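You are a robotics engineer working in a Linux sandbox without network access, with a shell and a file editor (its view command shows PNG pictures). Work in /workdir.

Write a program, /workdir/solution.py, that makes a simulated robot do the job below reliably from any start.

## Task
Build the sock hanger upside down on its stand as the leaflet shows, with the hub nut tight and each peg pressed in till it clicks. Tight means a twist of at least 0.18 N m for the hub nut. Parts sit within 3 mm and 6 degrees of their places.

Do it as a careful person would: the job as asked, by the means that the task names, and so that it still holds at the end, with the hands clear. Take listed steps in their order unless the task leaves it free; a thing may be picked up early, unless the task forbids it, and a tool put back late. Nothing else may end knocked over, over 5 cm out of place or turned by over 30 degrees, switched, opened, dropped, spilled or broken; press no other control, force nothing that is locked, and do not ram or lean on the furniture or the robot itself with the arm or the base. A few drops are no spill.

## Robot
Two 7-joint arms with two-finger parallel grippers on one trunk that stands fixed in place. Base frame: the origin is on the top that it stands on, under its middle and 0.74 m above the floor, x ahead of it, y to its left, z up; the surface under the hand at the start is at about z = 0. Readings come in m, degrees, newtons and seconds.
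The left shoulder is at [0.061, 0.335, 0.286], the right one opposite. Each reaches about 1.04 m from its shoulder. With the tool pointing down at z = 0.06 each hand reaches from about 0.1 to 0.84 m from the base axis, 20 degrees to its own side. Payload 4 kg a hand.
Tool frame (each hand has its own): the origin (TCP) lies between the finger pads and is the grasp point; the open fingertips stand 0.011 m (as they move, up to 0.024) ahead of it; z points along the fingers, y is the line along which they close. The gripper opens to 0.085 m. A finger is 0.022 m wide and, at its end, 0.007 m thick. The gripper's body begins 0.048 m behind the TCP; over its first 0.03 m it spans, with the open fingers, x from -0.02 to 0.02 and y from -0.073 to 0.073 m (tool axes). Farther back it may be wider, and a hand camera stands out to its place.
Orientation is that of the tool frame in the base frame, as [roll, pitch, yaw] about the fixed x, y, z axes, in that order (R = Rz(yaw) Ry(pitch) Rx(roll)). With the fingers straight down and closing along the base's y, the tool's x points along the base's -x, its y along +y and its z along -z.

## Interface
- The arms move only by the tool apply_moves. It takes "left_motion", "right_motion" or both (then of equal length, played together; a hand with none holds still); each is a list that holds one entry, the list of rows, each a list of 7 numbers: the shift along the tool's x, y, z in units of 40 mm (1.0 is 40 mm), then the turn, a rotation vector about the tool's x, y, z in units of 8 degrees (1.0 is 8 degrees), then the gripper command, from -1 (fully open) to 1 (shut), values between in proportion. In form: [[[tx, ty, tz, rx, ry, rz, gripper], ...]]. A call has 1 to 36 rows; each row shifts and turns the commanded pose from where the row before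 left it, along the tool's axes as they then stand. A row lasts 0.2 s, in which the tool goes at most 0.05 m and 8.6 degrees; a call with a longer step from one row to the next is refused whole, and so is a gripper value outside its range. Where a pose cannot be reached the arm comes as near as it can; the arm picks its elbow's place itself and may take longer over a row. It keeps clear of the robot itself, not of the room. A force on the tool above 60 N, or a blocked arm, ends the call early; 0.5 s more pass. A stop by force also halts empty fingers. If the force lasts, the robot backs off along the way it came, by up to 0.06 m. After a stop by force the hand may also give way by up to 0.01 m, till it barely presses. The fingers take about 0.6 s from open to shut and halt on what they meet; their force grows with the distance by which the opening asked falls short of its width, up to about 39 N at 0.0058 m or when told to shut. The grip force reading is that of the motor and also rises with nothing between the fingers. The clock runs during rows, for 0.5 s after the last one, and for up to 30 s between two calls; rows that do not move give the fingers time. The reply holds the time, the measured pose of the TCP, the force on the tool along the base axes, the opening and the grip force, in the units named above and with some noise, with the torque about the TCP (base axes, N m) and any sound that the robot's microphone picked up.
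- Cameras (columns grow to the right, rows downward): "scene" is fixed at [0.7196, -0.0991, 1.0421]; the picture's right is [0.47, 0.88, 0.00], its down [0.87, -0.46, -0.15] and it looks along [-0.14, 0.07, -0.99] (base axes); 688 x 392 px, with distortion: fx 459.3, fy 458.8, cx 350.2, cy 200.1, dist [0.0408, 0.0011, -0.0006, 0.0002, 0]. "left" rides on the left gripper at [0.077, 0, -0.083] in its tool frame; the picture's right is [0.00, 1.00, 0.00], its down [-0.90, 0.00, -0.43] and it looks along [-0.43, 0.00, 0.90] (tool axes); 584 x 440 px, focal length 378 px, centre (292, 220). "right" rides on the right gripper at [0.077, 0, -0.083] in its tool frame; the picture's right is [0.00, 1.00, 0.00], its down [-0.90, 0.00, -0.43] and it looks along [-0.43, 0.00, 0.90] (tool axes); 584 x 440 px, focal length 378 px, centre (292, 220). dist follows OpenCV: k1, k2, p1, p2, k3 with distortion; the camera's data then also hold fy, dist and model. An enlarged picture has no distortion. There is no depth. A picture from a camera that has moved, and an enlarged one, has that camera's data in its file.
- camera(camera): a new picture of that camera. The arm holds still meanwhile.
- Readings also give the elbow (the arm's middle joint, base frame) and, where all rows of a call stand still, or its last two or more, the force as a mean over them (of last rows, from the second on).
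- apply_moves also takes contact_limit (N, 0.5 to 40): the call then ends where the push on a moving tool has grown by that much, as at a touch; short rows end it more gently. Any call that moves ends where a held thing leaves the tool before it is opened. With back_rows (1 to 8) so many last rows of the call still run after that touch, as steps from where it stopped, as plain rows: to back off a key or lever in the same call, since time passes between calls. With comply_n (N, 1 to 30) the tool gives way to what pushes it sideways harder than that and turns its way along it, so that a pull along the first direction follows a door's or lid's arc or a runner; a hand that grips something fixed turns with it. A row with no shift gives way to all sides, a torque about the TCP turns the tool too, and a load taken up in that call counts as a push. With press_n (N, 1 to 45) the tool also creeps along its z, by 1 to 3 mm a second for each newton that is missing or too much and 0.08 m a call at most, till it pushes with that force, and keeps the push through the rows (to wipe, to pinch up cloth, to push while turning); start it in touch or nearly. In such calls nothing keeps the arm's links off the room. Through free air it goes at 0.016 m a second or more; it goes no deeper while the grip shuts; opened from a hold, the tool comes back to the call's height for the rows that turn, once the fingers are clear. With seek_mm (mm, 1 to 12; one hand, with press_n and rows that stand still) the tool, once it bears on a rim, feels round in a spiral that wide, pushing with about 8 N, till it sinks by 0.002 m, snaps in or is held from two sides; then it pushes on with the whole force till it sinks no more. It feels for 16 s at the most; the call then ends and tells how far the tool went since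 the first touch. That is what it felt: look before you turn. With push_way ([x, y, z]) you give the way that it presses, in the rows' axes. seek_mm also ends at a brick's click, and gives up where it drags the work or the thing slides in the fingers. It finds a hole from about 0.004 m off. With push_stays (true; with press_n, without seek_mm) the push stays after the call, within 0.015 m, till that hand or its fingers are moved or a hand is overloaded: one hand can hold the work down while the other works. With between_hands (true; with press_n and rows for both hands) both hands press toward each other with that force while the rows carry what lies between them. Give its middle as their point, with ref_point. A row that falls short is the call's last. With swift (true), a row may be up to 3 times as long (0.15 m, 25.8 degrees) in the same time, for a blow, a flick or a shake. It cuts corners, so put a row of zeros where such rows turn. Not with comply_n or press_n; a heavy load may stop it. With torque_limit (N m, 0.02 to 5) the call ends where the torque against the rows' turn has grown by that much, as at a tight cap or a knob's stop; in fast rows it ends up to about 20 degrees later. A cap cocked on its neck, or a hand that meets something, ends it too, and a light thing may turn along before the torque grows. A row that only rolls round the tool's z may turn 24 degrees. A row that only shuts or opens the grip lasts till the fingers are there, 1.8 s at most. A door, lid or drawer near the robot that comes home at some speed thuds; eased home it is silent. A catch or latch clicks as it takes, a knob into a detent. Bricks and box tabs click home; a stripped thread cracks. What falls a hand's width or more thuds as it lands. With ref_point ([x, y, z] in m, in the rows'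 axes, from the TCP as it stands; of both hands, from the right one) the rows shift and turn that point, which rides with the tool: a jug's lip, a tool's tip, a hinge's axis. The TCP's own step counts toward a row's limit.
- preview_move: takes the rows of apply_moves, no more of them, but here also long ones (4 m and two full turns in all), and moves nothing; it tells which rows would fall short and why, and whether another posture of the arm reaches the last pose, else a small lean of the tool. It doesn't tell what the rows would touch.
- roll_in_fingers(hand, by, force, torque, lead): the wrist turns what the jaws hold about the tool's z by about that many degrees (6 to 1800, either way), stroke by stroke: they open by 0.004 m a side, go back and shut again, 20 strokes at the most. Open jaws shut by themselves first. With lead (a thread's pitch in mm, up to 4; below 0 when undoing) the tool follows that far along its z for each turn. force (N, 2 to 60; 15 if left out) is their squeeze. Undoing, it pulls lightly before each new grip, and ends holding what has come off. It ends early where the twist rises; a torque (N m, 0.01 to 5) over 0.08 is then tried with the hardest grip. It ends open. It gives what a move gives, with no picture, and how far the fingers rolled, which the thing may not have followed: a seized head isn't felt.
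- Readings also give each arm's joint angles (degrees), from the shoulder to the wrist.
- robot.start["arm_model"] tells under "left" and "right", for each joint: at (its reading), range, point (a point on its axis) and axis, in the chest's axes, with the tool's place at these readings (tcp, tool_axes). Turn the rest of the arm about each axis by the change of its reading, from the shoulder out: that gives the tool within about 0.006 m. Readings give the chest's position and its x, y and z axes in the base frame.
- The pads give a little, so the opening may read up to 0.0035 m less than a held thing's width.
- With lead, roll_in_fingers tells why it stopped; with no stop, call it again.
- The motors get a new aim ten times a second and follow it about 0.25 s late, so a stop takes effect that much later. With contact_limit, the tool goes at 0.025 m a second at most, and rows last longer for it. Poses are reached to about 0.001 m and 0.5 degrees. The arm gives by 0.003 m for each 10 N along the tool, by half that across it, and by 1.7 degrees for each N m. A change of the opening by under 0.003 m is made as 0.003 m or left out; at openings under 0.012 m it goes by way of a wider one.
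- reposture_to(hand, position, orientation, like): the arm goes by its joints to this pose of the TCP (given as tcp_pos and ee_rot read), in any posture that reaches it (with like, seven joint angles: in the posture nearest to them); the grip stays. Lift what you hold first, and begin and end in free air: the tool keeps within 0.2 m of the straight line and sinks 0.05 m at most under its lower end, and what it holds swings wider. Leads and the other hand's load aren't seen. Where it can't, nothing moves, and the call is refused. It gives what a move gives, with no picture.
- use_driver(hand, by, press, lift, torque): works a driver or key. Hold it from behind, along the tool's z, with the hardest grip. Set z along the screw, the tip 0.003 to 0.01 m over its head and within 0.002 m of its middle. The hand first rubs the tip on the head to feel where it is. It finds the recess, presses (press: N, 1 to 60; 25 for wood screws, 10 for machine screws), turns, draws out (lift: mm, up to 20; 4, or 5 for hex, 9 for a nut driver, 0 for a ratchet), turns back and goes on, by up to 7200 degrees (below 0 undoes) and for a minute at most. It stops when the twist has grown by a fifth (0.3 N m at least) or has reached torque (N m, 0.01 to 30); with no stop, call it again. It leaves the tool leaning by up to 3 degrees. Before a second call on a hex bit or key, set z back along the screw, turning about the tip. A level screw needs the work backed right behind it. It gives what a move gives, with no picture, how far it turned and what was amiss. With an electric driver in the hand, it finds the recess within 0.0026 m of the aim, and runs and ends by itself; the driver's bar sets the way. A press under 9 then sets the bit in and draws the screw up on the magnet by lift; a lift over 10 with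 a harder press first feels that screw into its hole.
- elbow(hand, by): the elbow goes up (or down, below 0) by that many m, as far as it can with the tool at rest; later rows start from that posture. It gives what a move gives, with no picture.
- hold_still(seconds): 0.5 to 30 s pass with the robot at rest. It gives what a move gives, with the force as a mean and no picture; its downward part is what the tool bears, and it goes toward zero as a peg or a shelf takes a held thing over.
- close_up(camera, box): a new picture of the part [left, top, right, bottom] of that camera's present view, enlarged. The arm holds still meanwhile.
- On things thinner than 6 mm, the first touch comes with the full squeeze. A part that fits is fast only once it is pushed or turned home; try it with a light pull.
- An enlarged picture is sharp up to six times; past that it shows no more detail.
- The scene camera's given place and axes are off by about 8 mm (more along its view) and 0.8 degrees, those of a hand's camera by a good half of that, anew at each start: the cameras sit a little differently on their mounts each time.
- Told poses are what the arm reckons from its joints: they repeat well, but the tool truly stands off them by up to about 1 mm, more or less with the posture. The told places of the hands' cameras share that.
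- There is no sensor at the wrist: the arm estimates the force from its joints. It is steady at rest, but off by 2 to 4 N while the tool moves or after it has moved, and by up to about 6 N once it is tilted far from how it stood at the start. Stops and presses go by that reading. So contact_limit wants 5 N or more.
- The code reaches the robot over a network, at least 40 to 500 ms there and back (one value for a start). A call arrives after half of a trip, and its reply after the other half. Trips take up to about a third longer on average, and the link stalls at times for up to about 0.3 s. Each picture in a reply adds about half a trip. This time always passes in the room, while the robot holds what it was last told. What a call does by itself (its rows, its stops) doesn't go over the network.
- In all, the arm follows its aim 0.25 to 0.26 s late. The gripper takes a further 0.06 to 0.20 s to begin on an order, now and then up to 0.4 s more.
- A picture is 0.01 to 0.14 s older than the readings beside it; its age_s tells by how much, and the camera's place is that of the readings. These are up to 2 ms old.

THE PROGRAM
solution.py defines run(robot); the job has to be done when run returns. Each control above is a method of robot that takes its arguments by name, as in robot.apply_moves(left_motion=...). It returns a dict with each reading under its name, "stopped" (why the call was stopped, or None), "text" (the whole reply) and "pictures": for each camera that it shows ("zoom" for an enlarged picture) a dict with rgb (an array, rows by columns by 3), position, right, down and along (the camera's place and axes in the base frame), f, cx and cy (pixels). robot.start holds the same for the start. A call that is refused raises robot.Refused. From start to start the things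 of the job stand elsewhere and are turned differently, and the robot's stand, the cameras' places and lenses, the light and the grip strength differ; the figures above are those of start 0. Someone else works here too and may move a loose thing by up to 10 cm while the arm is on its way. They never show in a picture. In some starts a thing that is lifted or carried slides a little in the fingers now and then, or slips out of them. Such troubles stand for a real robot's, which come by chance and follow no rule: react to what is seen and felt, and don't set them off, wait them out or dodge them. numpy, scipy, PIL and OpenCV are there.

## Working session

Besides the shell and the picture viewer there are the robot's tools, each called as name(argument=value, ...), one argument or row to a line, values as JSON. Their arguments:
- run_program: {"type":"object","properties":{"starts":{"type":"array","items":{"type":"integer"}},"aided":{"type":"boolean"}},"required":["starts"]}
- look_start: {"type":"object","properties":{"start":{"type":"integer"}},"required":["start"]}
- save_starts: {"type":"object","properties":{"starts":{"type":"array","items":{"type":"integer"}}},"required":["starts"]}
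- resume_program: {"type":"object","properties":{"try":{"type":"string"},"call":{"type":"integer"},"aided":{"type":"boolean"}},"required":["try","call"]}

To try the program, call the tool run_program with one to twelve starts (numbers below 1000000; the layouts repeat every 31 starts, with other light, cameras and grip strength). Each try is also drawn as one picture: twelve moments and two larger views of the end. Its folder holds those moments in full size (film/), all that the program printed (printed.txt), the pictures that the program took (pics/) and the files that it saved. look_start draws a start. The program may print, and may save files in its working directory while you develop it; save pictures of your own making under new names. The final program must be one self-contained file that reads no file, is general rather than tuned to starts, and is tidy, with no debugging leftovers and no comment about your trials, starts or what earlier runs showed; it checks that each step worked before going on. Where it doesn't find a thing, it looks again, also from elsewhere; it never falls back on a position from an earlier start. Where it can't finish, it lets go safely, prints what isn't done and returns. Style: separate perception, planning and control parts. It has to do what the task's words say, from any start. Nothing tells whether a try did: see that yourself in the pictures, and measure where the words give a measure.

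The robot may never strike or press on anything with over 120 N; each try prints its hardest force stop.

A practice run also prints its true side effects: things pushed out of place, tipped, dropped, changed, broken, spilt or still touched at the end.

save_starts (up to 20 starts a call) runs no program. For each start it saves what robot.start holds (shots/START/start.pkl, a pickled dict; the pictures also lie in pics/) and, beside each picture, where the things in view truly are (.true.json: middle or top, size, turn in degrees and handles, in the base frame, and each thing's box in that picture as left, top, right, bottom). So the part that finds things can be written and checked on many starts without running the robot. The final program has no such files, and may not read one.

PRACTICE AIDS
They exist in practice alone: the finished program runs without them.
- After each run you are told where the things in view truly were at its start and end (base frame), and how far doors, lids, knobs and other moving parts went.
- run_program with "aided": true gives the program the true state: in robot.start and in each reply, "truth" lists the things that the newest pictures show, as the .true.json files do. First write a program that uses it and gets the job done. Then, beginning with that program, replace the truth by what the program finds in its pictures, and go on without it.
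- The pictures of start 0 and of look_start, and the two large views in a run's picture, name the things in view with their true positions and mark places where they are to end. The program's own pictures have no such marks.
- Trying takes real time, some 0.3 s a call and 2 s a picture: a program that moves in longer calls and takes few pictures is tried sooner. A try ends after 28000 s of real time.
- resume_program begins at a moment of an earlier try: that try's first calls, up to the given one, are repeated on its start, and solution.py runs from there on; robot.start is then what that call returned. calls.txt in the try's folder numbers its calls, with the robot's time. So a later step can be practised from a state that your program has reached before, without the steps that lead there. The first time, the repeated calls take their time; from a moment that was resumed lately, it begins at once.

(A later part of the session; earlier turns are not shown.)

run_program(
  starts=[217,239,242,245,246,247],
)

```text
start 217: the program ran to its end; ended at 1850 s after 753 calls; force stops 0; side effects: none; picture: runs/030_start217/film.png
truly, at the start (base frame, m): hanger arm middle [0.545, -0.253, 0.018], turned 148.0 degrees; hanger arm middle [0.696, -0.295, 0.006], turned 90.0 degrees; hanger arm middle [0.518, -0.334, 0.018], turned 3.0 degrees; hanger arm middle [0.393, -0.223, 0.018], turned 177.0 degrees; swivel peg middle [0.36, 0.069, 0.019], turned -81.0 degrees; swivel peg middle [0.66, -0.051, 0.019], turned 19.0 degrees; swivel peg middle [0.645, 0.133, 0.019], turned -51.0 degrees; swivel peg middle [0.432, -0.066, 0.019], turned 123.0 degrees; swivel peg middle [0.529, -0.036, 0.019], turned 40.0 degrees; swivel peg middle [0.519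, 0.234, 0.019], turned 173.0 degrees; swivel peg middle [0.555, 0.194, 0.019], turned -135.0 degrees; swivel peg middle [0.371, 0.168, 0.019], turned 178.0 degrees; hub nut middle [0.658, -0.16, 0.023], turned -112.0 degrees; hanger hub middle [0.505, -0.11, 0.055], turned 135.0 degrees; sock hanger leaflet middle [0.176, -0.018, 0.133], turned 91.0 degrees; hanger work board middle [0.505, -0.11, 0.038], turned 90.0 degrees
truly, at the end (base frame, m): hanger arm middle [0.455, -0.162, 0.082], turned -134.0 degrees; hanger arm middle [0.555, -0.06, 0.082], turned 45.0 degrees; hanger arm middle [0.454, -0.06, 0.082], turned 135.0 degrees; hanger arm middle [0.555, -0.16, 0.082], turned -44.0 degrees; swivel peg middle [0.457, -0.062, 0.113], turned 136.0 degrees; swivel peg middle [0.589, -0.192, 0.113], turned 135.0 degrees; swivel peg middle [0.458, -0.159, 0.113], turned -134.0 degrees; swivel peg middle [0.421, -0.027, 0.113], turned 136.0 degrees; swivel peg middle [0.553, -0.062, 0.113], turned 46.0 degrees; swivel peg middle [0.588, -0.027, 0.113], turned 46.0 degrees; swivel peg middle [0.553, -0.157, 0.113], turned 136.0 degrees; swivel peg middle [0.423, -0.195, 0.113], turned -135.0 degrees; hub nut middle [0.505, -0.11, 0.098], turned -151.0 degrees; hanger hub middle [0.505, -0.11, 0.055], turned 135.0 degrees
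Trying again: the red peg had to be drawn clear first.
Trying again: the red peg had to be drawn clear first.
Fitted arm 1 of 4.
Fitted arm 2 of 4.
Trying again: the arm slipped out of the right hand.
Fitted arm 3 of 4.
Fitted arm 4 of 4.
Fitted hub nut 1 of 1.
The hub nut is tight.
Undoing the nut: arm 4 lies upside down.
Fitted hub nut 1 of 1.
The hub nut is tight.
Fitted yellow peg 1 of 4.
Fitted yellow peg 2 of 4.
Fitted yellow peg 3 of 4.
Fitted yellow peg 4 of 4.
Fitted red peg 1 of 4.
Fitted red peg 2 of 4.
Fitted red peg 3 of 4.
Fitted red peg 4 of 4.
The sock hanger is built.

start 239: the program ran to its end; ended at 902 s after 465 calls; force stops 0; side effects: none; picture: runs/030_start239/film.png
truly, at the start (base frame, m): hanger arm middle [0.499, -0.251, 0.018], turned 91.0 degrees; hanger arm middle [0.68, -0.173, 0.014], turned -79.0 degrees; hanger arm middle [0.46, -0.219, 0.018], turned 90.0 degrees; hanger arm middle [0.376, -0.267, 0.018], turned -9.0 degrees; swivel peg middle [0.635, 0.028, 0.019], turned -93.0 degrees; swivel peg middle [0.414, 0.125, 0.019], turned -81.0 degrees; swivel peg middle [0.558, 0.303, 0.019], turned 132.0 degrees; swivel peg middle [0.665, 0.096, 0.019], turned 41.0 degrees; swivel peg middle [0.614, 0.309, 0.019], turned 60.0 degrees; swivel peg middle [0.508, 0.316, 0.019], turned 169.0 degrees; swivel peg middle [0.572, 0.114, 0.019], turned 149.0 degrees; swivel peg middle [0.405, 0.268, 0.019], turned 3.0 degrees; hub nut middle [0.486, 0.108, 0.023], turned 73.0 degrees; sock hanger leaflet middle [0.192, -0.05, 0.133], turned 91.0 degrees; hanger hub middle [0.505, -0.01, 0.055], turned 135.0 degrees; hanger work board middle [0.505, -0.01, 0.038], turned 90.0 degrees
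truly, at the end (base frame, m): hanger arm middle [0.454, 0.04, 0.082], turned 136.0 degrees; hanger arm middle [0.554, 0.041, 0.082], turned 46.0 degrees; hanger arm middle [0.454, -0.061, 0.082], turned -135.0 degrees; hanger arm middle [0.556, -0.06, 0.082], turned -44.0 degrees; swivel peg middle [0.553, 0.039, 0.113], turned 46.0 degrees; swivel peg middle [0.589, -0.093, 0.113], turned 135.0 degrees; swivel peg middle [0.457, -0.058, 0.113], turned 46.0 degrees; swivel peg middle [0.421, -0.094, 0.113], turned 45.0 degrees; swivel peg middle [0.553, -0.058, 0.113], turned 135.0 degrees; swivel peg middle [0.42, 0.073, 0.113], turned 135.0 degrees; swivel peg middle [0.456, 0.038, 0.113], turned 136.0 degrees; swivel peg middle [0.587, 0.075, 0.113], turned 46.0 degrees; hub nut middle [0.504, -0.01, 0.098], turned -82.0 degrees
Fitted arm 1 of 4.
Fitted arm 2 of 4.
Fitted arm 3 of 4.
Trying again: the arm needs another grip.
Fitted arm 4 of 4.
Fitted hub nut 1 of 1.
The hub nut is tight.
Fitted yellow peg 1 of 4.
Fitted yellow peg 2 of 4.
Fitted yellow peg 3 of 4.
Fitted yellow peg 4 of 4.
Fitted red peg 1 of 4.
Fitted red peg 2 of 4.
Fitted red peg 3 of 4.
Fitted red peg 4 of 4.
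The sock hanger is built.

start 242: the program ran to its end; ended at 1167 s after 632 calls; force stops 0; side effects: none; picture: runs/030_start242/film.png
truly, at the start (base frame, m): hanger arm middle [0.475, -0.069, 0.018], turned 101.0 degrees; hanger arm middle [0.528, -0.218, 0.018], turned 24.0 degrees; hanger arm middle [0.705, -0.13, 0.006], turned 93.0 degrees; hanger arm middle [0.392, -0.018, 0.018], turned -78.0 degrees; swivel peg middle [0.298, 0.237, 0.007], turned 122.0 degrees; swivel peg middle [0.657, 0.195, 0.019], turned 120.0 degrees; swivel peg middle [0.574, 0.202, 0.019], turned -179.0 degrees; swivel peg middle [0.576, 0.24, 0.019], turned -5.0 degrees; swivel peg middle [0.413, 0.115, 0.019], turned 33.0 degrees; swivel peg middle [0.307, 0.348, 0.007], turned -149.0 degrees; swivel peg middle [0.583, 0.399, 0.019], turned -39.0 degrees; swivel peg middle [0.383, 0.376, 0.019], turned -14.0 degrees; hub nut middle [0.675, 0.299, 0.021], turned -57.0 degrees; hanger hub middle [0.505, 0.09, 0.055], turned 135.0 degrees; sock hanger leaflet middle [0.188, -0.028, 0.133], turned 98.0 degrees; hanger work board middle [0.505, 0.09, 0.038], turned 90.0 degrees
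truly, at the end (base frame, m): hanger arm middle [0.454, 0.04, 0.082], turned -135.0 degrees; hanger arm middle [0.555, 0.038, 0.082], turned -46.0 degrees; hanger arm middle [0.557, 0.139, 0.082], turned 43.0 degrees; hanger arm middle [0.455, 0.141, 0.082], turned 135.0 degrees; swivel peg middle [0.552, 0.04, 0.113], turned 134.0 degrees; swivel peg middle [0.422, 0.175, 0.113], turned 135.0 degrees; swivel peg middle [0.458, 0.139, 0.113], turned 135.0 degrees; swivel peg middle [0.421, 0.008, 0.113], turned 45.0 degrees; swivel peg middle [0.555, 0.137, 0.113], turned -136.0 degrees; swivel peg middle [0.588, 0.004, 0.113], turned -46.0 degrees; swivel peg middle [0.457, 0.043, 0.113], turned 45.0 degrees; swivel peg middle [0.592, 0.171, 0.113], turned -136.0 degrees; hub nut middle [0.505, 0.09, 0.098], turned -127.0 degrees; hanger hub middle [0.505, 0.09, 0.055], turned 134.0 degrees
Fitted arm 1 of 4.
Fitted arm 2 of 4.
Fitted arm 3 of 4.
Fitted arm 4 of 4.
Trying again: no loose hub nut lies where one was expected.
Trying again: no loose hub nut lies where one was expected.
Trying again: no loose hub nut lies where one was expected.
Trying again: the hub nut needs another grip.
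Fitted hub nut 1 of 1.
The hub nut is tight.
Fitted yellow peg 1 of 4.
Fitted yellow peg 2 of 4.
Fitted yellow peg 3 of 4.
Fitted yellow peg 4 of 4.
Trying again: the red peg has moved.
Fitted red peg 1 of 4.
Fitted red peg 2 of 4.
Fitted red peg 3 of 4.
Trying again: the red peg needs another grip.
Fitted red peg 4 of 4.
The sock hanger is built.

start 245: the program ran to its end; ended at 1276 s after 558 calls; force stops 0; side effects: none; picture: runs/030_start245/film.png
truly, at the start (base frame, m): hanger arm middle [0.696, -0.132, 0.006], turned 92.0 degrees; hanger arm middle [0.533, -0.125, 0.018], turned -6.0 degrees; hanger arm middle [0.482, -0.304, 0.018], turned -69.0 degrees; hanger arm middle [0.385, -0.24, 0.018], turned -47.0 degrees; swivel peg middle [0.397, -0.075, 0.019], turned 37.0 degrees; swivel peg middle [0.428, -0.014, 0.019], turned 96.0 degrees; swivel peg middle [0.548, 0.319, 0.019], turned 47.0 degrees; swivel peg middle [0.648, 0.171, 0.019], turned -36.0 degrees; swivel peg middle [0.425, 0.208, 0.019], turned 5.0 degrees; swivel peg middle [0.413, 0.304, 0.019], turned 104.0 degrees; swivel peg middle [0.524, 0.109, 0.019], turned -175.0 degrees; swivel peg middle [0.497, 0.313, 0.019], turned -83.0 degrees; hub nut middle [0.656, 0.065, 0.023], turned 153.0 degrees; hanger hub middle [0.505, -0.01, 0.055], turned 135.0 degrees; sock hanger leaflet middle [0.171, -0.031, 0.133], turned 86.0 degrees; hanger work board middle [0.505, -0.01, 0.038], turned 90.0 degrees
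truly, at the end (base frame, m): hanger arm middle [0.554, 0.041, 0.082], turned 47.0 degrees; hanger arm middle [0.453, 0.039, 0.082], turned 136.0 degrees; hanger arm middle [0.454, -0.061, 0.082], turned -135.0 degrees; hanger arm middle [0.555, -0.06, 0.082], turned -45.0 degrees; swivel peg middle [0.553, -0.058, 0.113], turned -45.0 degrees; swivel peg middle [0.42, 0.071, 0.113], turned 136.0 degrees; swivel peg middle [0.551, 0.039, 0.113], turned -133.0 degrees; swivel peg middle [0.588, -0.093, 0.113], turned 134.0 degrees; swivel peg middle [0.457, -0.059, 0.113], turned -135.0 degrees; swivel peg middle [0.422, -0.094, 0.113], turned 45.0 degrees; swivel peg middle [0.456, 0.037, 0.113], turned 136.0 degrees; swivel peg middle [0.585, 0.075, 0.113], turned -132.0 degrees; hub nut middle [0.505, -0.01, 0.098], turned 27.0 degrees
Trying again: the yellow peg has moved.
Trying again: no loose yellow peg lies where one was expected.
Trying again: the yellow peg had to be drawn clear first.
Fitted arm 1 of 4.
Fitted arm 2 of 4.
Fitted arm 3 of 4.
Fitted arm 4 of 4.
Fitted hub nut 1 of 1.
The hub nut is tight.
Fitted yellow peg 1 of 4.
Fitted yellow peg 2 of 4.
Fitted yellow peg 3 of 4.
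Fitted yellow peg 4 of 4.
Fitted red peg 1 of 4.
Fitted red peg 2 of 4.
Fitted red peg 3 of 4.
Fitted red peg 4 of 4.
Not done: press yellow peg 4 in till it clicks, press red peg 4 in till it clicks.

start 246: the program ran to its end; ended at 1020 s after 502 calls; force stops 0; side effects: none; picture: runs/030_start246/film.png
truly, at the start (base frame, m): hanger arm middle [0.683, -0.264, 0.01], turned -87.0 degrees; hanger arm middle [0.535, -0.251, 0.018], turned -86.0 degrees; hanger arm middle [0.39, -0.189, 0.018], turned -130.0 degrees; hanger arm middle [0.367, -0.344, 0.018], turned 128.0 degrees; swivel peg middle [0.661, 0.019, 0.019], turned 96.0 degrees; swivel peg middle [0.545, 0.044, 0.019], turned -164.0 degrees; swivel peg middle [0.577, 0.26, 0.008], turned 80.0 degrees; swivel peg middle [0.362, 0.071, 0.019], turned -88.0 degrees; swivel peg middle [0.627, 0.028, 0.019], turned 145.0 degrees; swivel peg middle [0.442, 0.195, 0.019], turned 29.0 degrees; swivel peg middle [0.504, 0.099, 0.019], turned -177.0 degrees; swivel peg middle [0.519, 0.178, 0.019], turned 138.0 degrees; hub nut middle [0.606, -0.327, 0.023], turned -135.0 degrees; hanger hub middle [0.505, -0.11, 0.055], turned 135.0 degrees; sock hanger leaflet middle [0.215, -0.032, 0.133], turned 86.0 degrees; hanger work board middle [0.505, -0.11, 0.038], turned 90.0 degrees
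truly, at the end (base frame, m): hanger arm middle [0.453, -0.16, 0.082], turned -135.0 degrees; hanger arm middle [0.555, -0.161, 0.082], turned -45.0 degrees; hanger arm middle [0.454, -0.059, 0.082], turned 135.0 degrees; hanger arm middle [0.555, -0.059, 0.082], turned 45.0 degrees; swivel peg middle [0.553, -0.061, 0.113], turned -135.0 degrees; swivel peg middle [0.421, -0.193, 0.113], turned -135.0 degrees; swivel peg middle [0.553, -0.158, 0.113], turned -45.0 degrees; swivel peg middle [0.421, -0.026, 0.113], turned 135.0 degrees; swivel peg middle [0.457, -0.062, 0.113], turned 134.0 degrees; swivel peg middle [0.588, -0.026, 0.113], turned -134.0 degrees; swivel peg middle [0.456, -0.158, 0.113], turned 45.0 degrees; swivel peg middle [0.588, -0.194, 0.113], turned 135.0 degrees; hub nut middle [0.504, -0.11, 0.098], turned 163.0 degrees; hanger hub middle [0.504, -0.11, 0.055], turned 135.0 degrees
Fitted arm 1 of 4.
Trying again: the arm stood on edge.
Fitted arm 2 of 4.
Fitted arm 3 of 4.
Fitted arm 4 of 4.
Fitted hub nut 1 of 1.
The hub nut is tight.
Trying again: the yellow peg needs another grip.
Fitted yellow peg 1 of 4.
Fitted yellow peg 2 of 4.
Fitted yellow peg 3 of 4.
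Fitted yellow peg 4 of 4.
Fitted red peg 1 of 4.
Fitted red peg 2 of 4.
Fitted red peg 3 of 4.
Fitted red peg 4 of 4.
The sock hanger is built.

start 247: the program ran to its end; ended at 1218 s after 643 calls; force stops 0; side effects: none; picture: runs/030_start247/film.png
truly, at the start (base frame, m): hanger arm middle [0.635, -0.012, 0.006], turned -87.0 degrees; hanger arm middle [0.479, -0.205, 0.018], turned -82.0 degrees; hanger arm middle [0.46, -0.063, 0.018], turned 169.0 degrees; hanger arm middle [0.355, -0.263, 0.018], turned 178.0 degrees; swivel peg middle [0.363, 0.195, 0.019], turned 3.0 degrees; swivel peg middle [0.478, 0.156, 0.019], turned 10.0 degrees; swivel peg middle [0.509, 0.337, 0.019], turned -56.0 degrees; swivel peg middle [0.587, 0.247, 0.019], turned 88.0 degrees; swivel peg middle [0.352, -0.024, 0.019], turned -162.0 degrees; swivel peg middle [0.368, 0.318, 0.019], turned -13.0 degrees; swivel peg middle [0.538, 0.382, 0.019], turned 66.0 degrees; swivel peg middle [0.256, 0.312, 0.007], turned 91.0 degrees; hub nut middle [0.632, 0.118, 0.019], turned 171.0 degrees; hanger hub middle [0.455, 0.04, 0.055], turned 135.0 degrees; hanger work board middle [0.455, 0.04, 0.038], turned 90.0 degrees; sock hanger leaflet middle [0.159, -0.034, 0.133], turned 89.0 degrees
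truly, at the end (base frame, m): hanger arm middle [0.505, 0.089, 0.082], turned 46.0 degrees; hanger arm middle [0.404, -0.012, 0.082], turned -134.0 degrees; hanger arm middle [0.404, 0.09, 0.082], turned 135.0 degrees; hanger arm middle [0.506, -0.011, 0.082], turned -44.0 degrees; swivel peg middle [0.503, 0.087, 0.113], turned -133.0 degrees; swivel peg middle [0.537, 0.122, 0.113], turned -134.0 degrees; swivel peg middle [0.503, -0.009, 0.113], turned 136.0 degrees; swivel peg middle [0.371, 0.123, 0.113], turned 135.0 degrees; swivel peg middle [0.408, -0.008, 0.113], turned -135.0 degrees; swivel peg middle [0.54, -0.044, 0.113], turned 136.0 degrees; swivel peg middle [0.406, 0.088, 0.113], turned 135.0 degrees; swivel peg middle [0.372, -0.045, 0.113], turned 46.0 degrees; hub nut middle [0.455, 0.039, 0.098], turned 108.0 degrees
Fitted arm 1 of 4.
Fitted arm 2 of 4.
Fitted arm 3 of 4.
Trying again: the arm had to be drawn clear first.
Trying again: the fingers missed the arm.
Trying again: the arm had to be drawn clear first.
Trying again: the fingers missed the arm.
Trying again: the fingers missed the arm.
Trying again: the arm had to be drawn clear first.
Trying again: the fingers missed the arm.
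Trying again: the arm had to be drawn clear first.
Fitted arm 4 of 4.
Fitted hub nut 1 of 1.
The hub nut is tight.
Fitted yellow peg 1 of 4.
Fitted yellow peg 2 of 4.
Fitted yellow peg 3 of 4.
Fitted yellow peg 4 of 4.
Fitted red peg 1 of 4.
Fitted red peg 2 of 4.
Fitted red peg 3 of 4.
Fitted red peg 4 of 4.
The sock hanger is built.
```

```bash
cd /workdir; md5sum solution.py; cat runs/030_start245/printed.txt; awk '{print $1,$2,$4}' runs/030_start245/calls.txt | sed -n '150,360p' | awk '{d=$2-p; p=$2; printf "%s:%s(%.0f) ", $1, substr($3,1,2), d}'; echo; ls runs/030_start245/pics | grep png | tr '\n' ' '
```

```text
545a19af01edbb8b4448ff9ea0c5e984  solution.py
Trying again: the yellow peg has moved.
Trying again: no loose yellow peg lies where one was expected.
Trying again: the yellow peg had to be drawn clear first.
Fitted arm 1 of 4.
Fitted arm 2 of 4.
Fitted arm 3 of 4.
Fitted arm 4 of 4.
Fitted hub nut 1 of 1.
The hub nut is tight.
Fitted yellow peg 1 of 4.
Fitted yellow peg 2 of 4.
Fitted yellow peg 3 of 4.
Fitted yellow peg 4 of 4.
Fitted red peg 1 of 4.
Fitted red peg 2 of 4.
Fitted red peg 3 of 4.
Fitted red peg 4 of 4.
Not done: press yellow peg 4 in till it clicks, press red peg 4 in till it clicks.
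150:cl(367) 151:ap(6) 152:cl(0) 153:ap(2) 154:ap(1) 155:ap(2) 156:ap(1) 157:ap(2) 158:ap(3) 159:cl(0) 160:ap(2) 161:ap(1) 162:ap(1) 163:ap(2) 164:ap(1) 165:ap(1) 166:cl(0) 167:ap(5) 168:ca(0) 169:ap(4) 170:ap(4) 171:ca(0) 172:cl(1) 173:ap(5) 174:cl(0) 175:ap(1) 176:ap(1) 177:ap(1) 178:ap(2) 179:ap(2) 180:ap(1) 181:ap(4) 182:cl(0) 183:ap(4) 184:ap(1) 185:ap(1) 186:ap(2) 187:ro(49) 188:ap(1) 189:ap(1) 190:cl(0) 191:ap(4) 192:ap(1) 193:ap(1) 194:ap(1) 195:ap(2) 196:ro(58) 197:ap(1) 198:ap(1) 199:cl(0) 200:ap(1) 201:ap(1) 202:ap(1) 203:ap(1) 204:ap(2) 205:ro(50) 206:ap(1) 207:ap(5) 208:ap(1) 209:ap(1) 210:cl(0) 211:ap(3) 212:ap(1) 213:ap(2) 214:ro(16) 215:ap(1) 216:ap(5) 217:ap(1) 218:ap(1) 219:cl(0) 220:ap(2) 221:ap(1) 222:ap(1) 223:ap(1) 224:ap(2) 225:ro(15) 226:ap(1) 227:ap(5) 228:ap(1) 229:ap(1) 230:cl(0) 231:ap(2) 232:ap(1) 233:ap(1) 234:ap(1) 235:ap(2) 236:ro(16) 237:ap(1) 238:ap(4) 239:ap(2) 240:ap(1) 241:cl(0) 242:ap(2) 243:ca(0) 244:ap(2) 245:ap(1) 246:ap(2) 247:ap(2) 248:ap(2) 249:ap(1) 250:ap(1) 251:ap(1) 252:ca(0) 253:ap(4) 254:ca(0) 255:ap(4) 256:ca(0) 257:ap(4) 258:ca(0) 259:ap(9) 260:ca(0) 261:ap(4) 262:ca(0) 263:cl(1) 264:ap(15) 265:cl(0) 266:ap(1) 267:ap(1) 268:ap(1) 269:ap(2) 270:ap(1) 271:ap(1) 272:ap(4) 273:cl(0) 274:ap(4) 275:ap(1) 276:ap(3) 277:ap(1) 278:ap(1) 279:ap(2) 280:ap(2) 281:ap(3) 282:cl(0) 283:ap(1) 284:ap(1) 285:ap(1) 286:ap(2) 287:ap(3) 288:ap(1) 289:ap(1) 290:ap(1) 291:ap(1) 292:cl(0) 293:ap(4) 294:ap(1) 295:ap(2) 296:ca(0) 297:cl(1) 298:ap(3) 299:cl(0) 300:ap(1) 301:ap(1) 302:ap(1) 303:ap(2) 304:ap(1) 305:ap(1) 306:ap(5) 307:cl(0) 308:ap(4) 309:ap(1) 310:ap(3) 311:ap(1) 312:ap(1) 313:ap(1) 314:ap(2) 315:ap(4) 316:cl(0) 317:ap(1) 318:ap(1) 319:ap(1) 320:ap(2) 321:ap(2) 322:ap(1) 323:ap(1) 324:ap(2) 325:ap(1) 326:ap(1) 327:cl(0) 328:ap(1) 329:ap(1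) 330:cl(0) 331:ap(2) 332:ap(2) 333:ap(1) 334:ap(1) 335:cl(0) 336:ap(1) 337:ap(2) 338:ap(2) 339:ap(1) 340:ap(1) 341:ap(1) 342:ap(1) 343:ap(2) 344:ca(0) 345:cl(1) 346:ap(3) 347:cl(0) 348:ap(1) 349:ap(1) 350:ap(1) 351:ap(2) 352:ap(1) 353:ap(1) 354:ap(4) 355:cl(0) 356:ap(2) 357:ap(3) 358:ap(1) 359:ap(1) 360:ap(1) 
000_left.png 000_right.png 000_scene.png 004_scene.png 007_left.png 009_left.png 012_left.png 014_left.png 018_right.png 021_right.png 023_right.png 026_right.png 029_right.png 030_zoom.png 033_zoom.png 048_left.png 049_zoom.png 053_zoom.png 057_right.png 058_zoom.png 061_right.png 063_right.png 066_right.png 068_right.png 069_zoom.png 083_left.png 084_zoom.png 088_left.png 090_left.png 092_left.png 095_left.png 098_zoom.png 107_zoom.png 112_right.png 113_zoom.png 116_zoom.png 122_zoom.png 130_zoom.png 132_right.png 133_zoom.png 136_zoom.png 144_zoom.png 152_zoom.png 155_left.png 156_zoom.png 159_zoom.png 168_zoom.png 175_zoom.png 178_right.png 179_zoom.png 182_zoom.png 189_zoom.png 196_zoom.png 199_right.png 202_left.png 203_zoom.png 205_zoom.png 214_zoom.png 223_zoom.png 233_zoom.png 245_zoom.png 255_zoom.png 267_zoom.png 278_zoom.png 280_left.png 290_left.png 292_left.png 294_left.png 296_left.png 298_left.png 300_left.png 301_zoom.png 304_zoom.png 312_zoom.png 322_zoom.png 332_zoom.png 336_left.png 337_zoom.png 339_zoom.png 347_zoom.png 357_zoom.png 368_zoom.png 371_zoom.png 376_zoom.png 386_right.png 387_zoom.png 389_zoom.png 397_zoom.png 407_zoom.png 417_zoom.png 419_left.png 420_zoom.png 422_zoom.png 430_zoom.png 432_zoom.png 441_zoom.png 450_zoom.png 452_right.png 453_zoom.png 455_zoom.png 462_zoom.png 472_zoom.png 481_zoom.png 484_left.png 485_zoom.png 487_zoom.png 494_zoom.png 503_zoom.png 515_zoom.png 518_zoom.png 522_zoom.png 533_left.png 534_zoom.png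 537_zoom.png 545_zoom.png 553_zoom.png 562_zoom.png 566_left.png 567_zoom.png 569_zoom.png 577_zoom.png 585_zoom.png 595_zoom.png 597_zoom.png 599_zoom.png 601_zoom.png 603_zoom.png 605_right.png 
```

View /workdir/runs/030_start245/film.png

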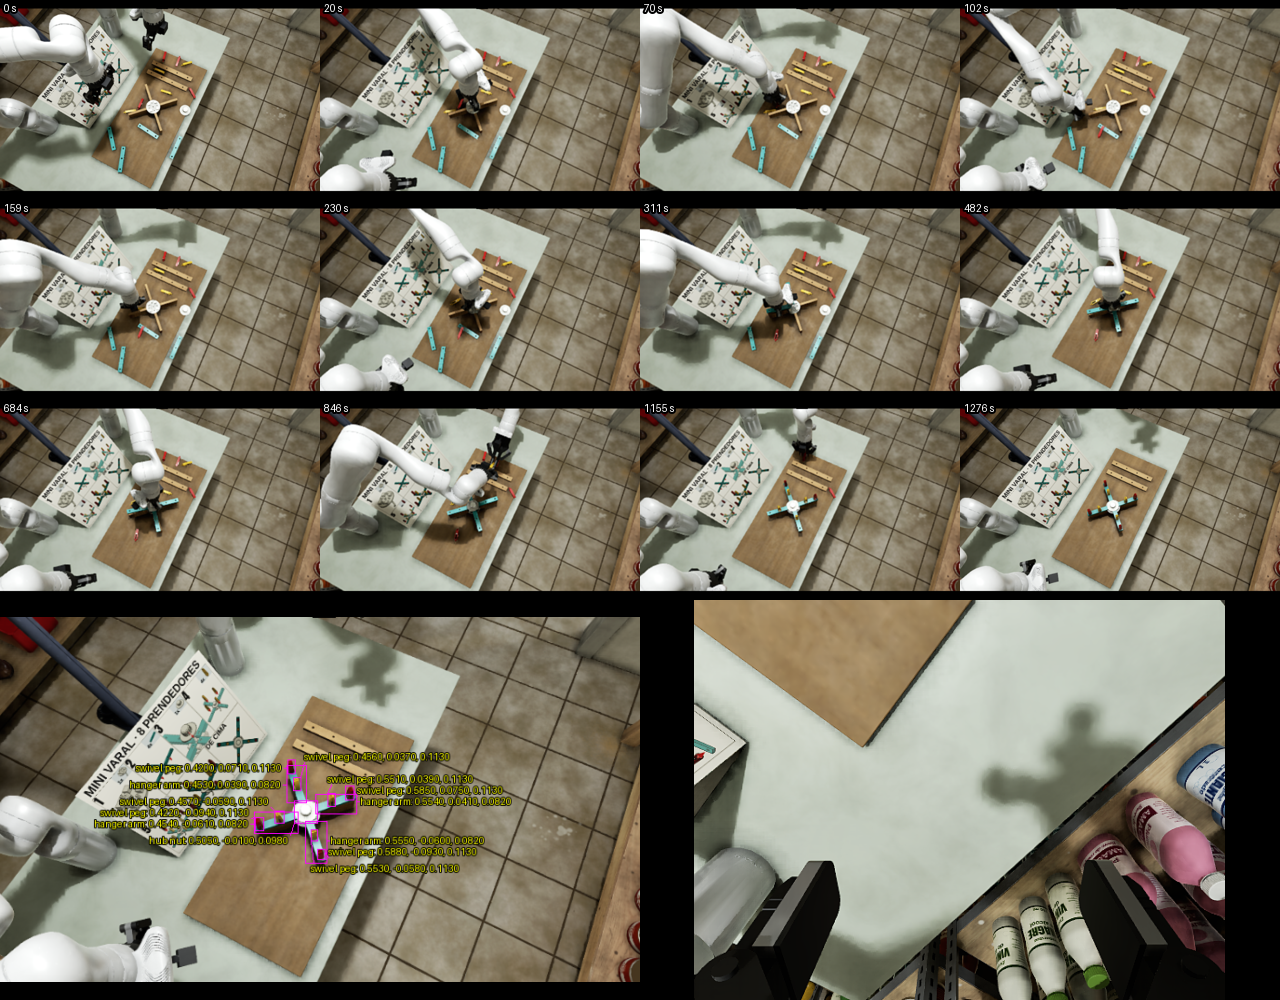

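```bash
cd /workdir; md5sum solution.py; cat src/*.py | md5sum; wc -l src/*.py; ls runs | tail -20
```

```text
545a19af01edbb8b4448ff9ea0c5e984  solution.py
545a19af01edbb8b4448ff9ea0c5e984  -
   237 src/a_geometry.py
   183 src/b_models.py
   457 src/c_perception.py
   485 src/d_planning.py
   239 src/e_control.py
   955 src/f_job.py
  2556 total
029_start209
029_start210
029_start212
030_start217
030_start239
030_start242
030_start245
030_start246
030_start247
fake0
fake1
fake11
fake11t
fake1t
fake3
fake5
fake5t
fake6
fake7
fake9
```

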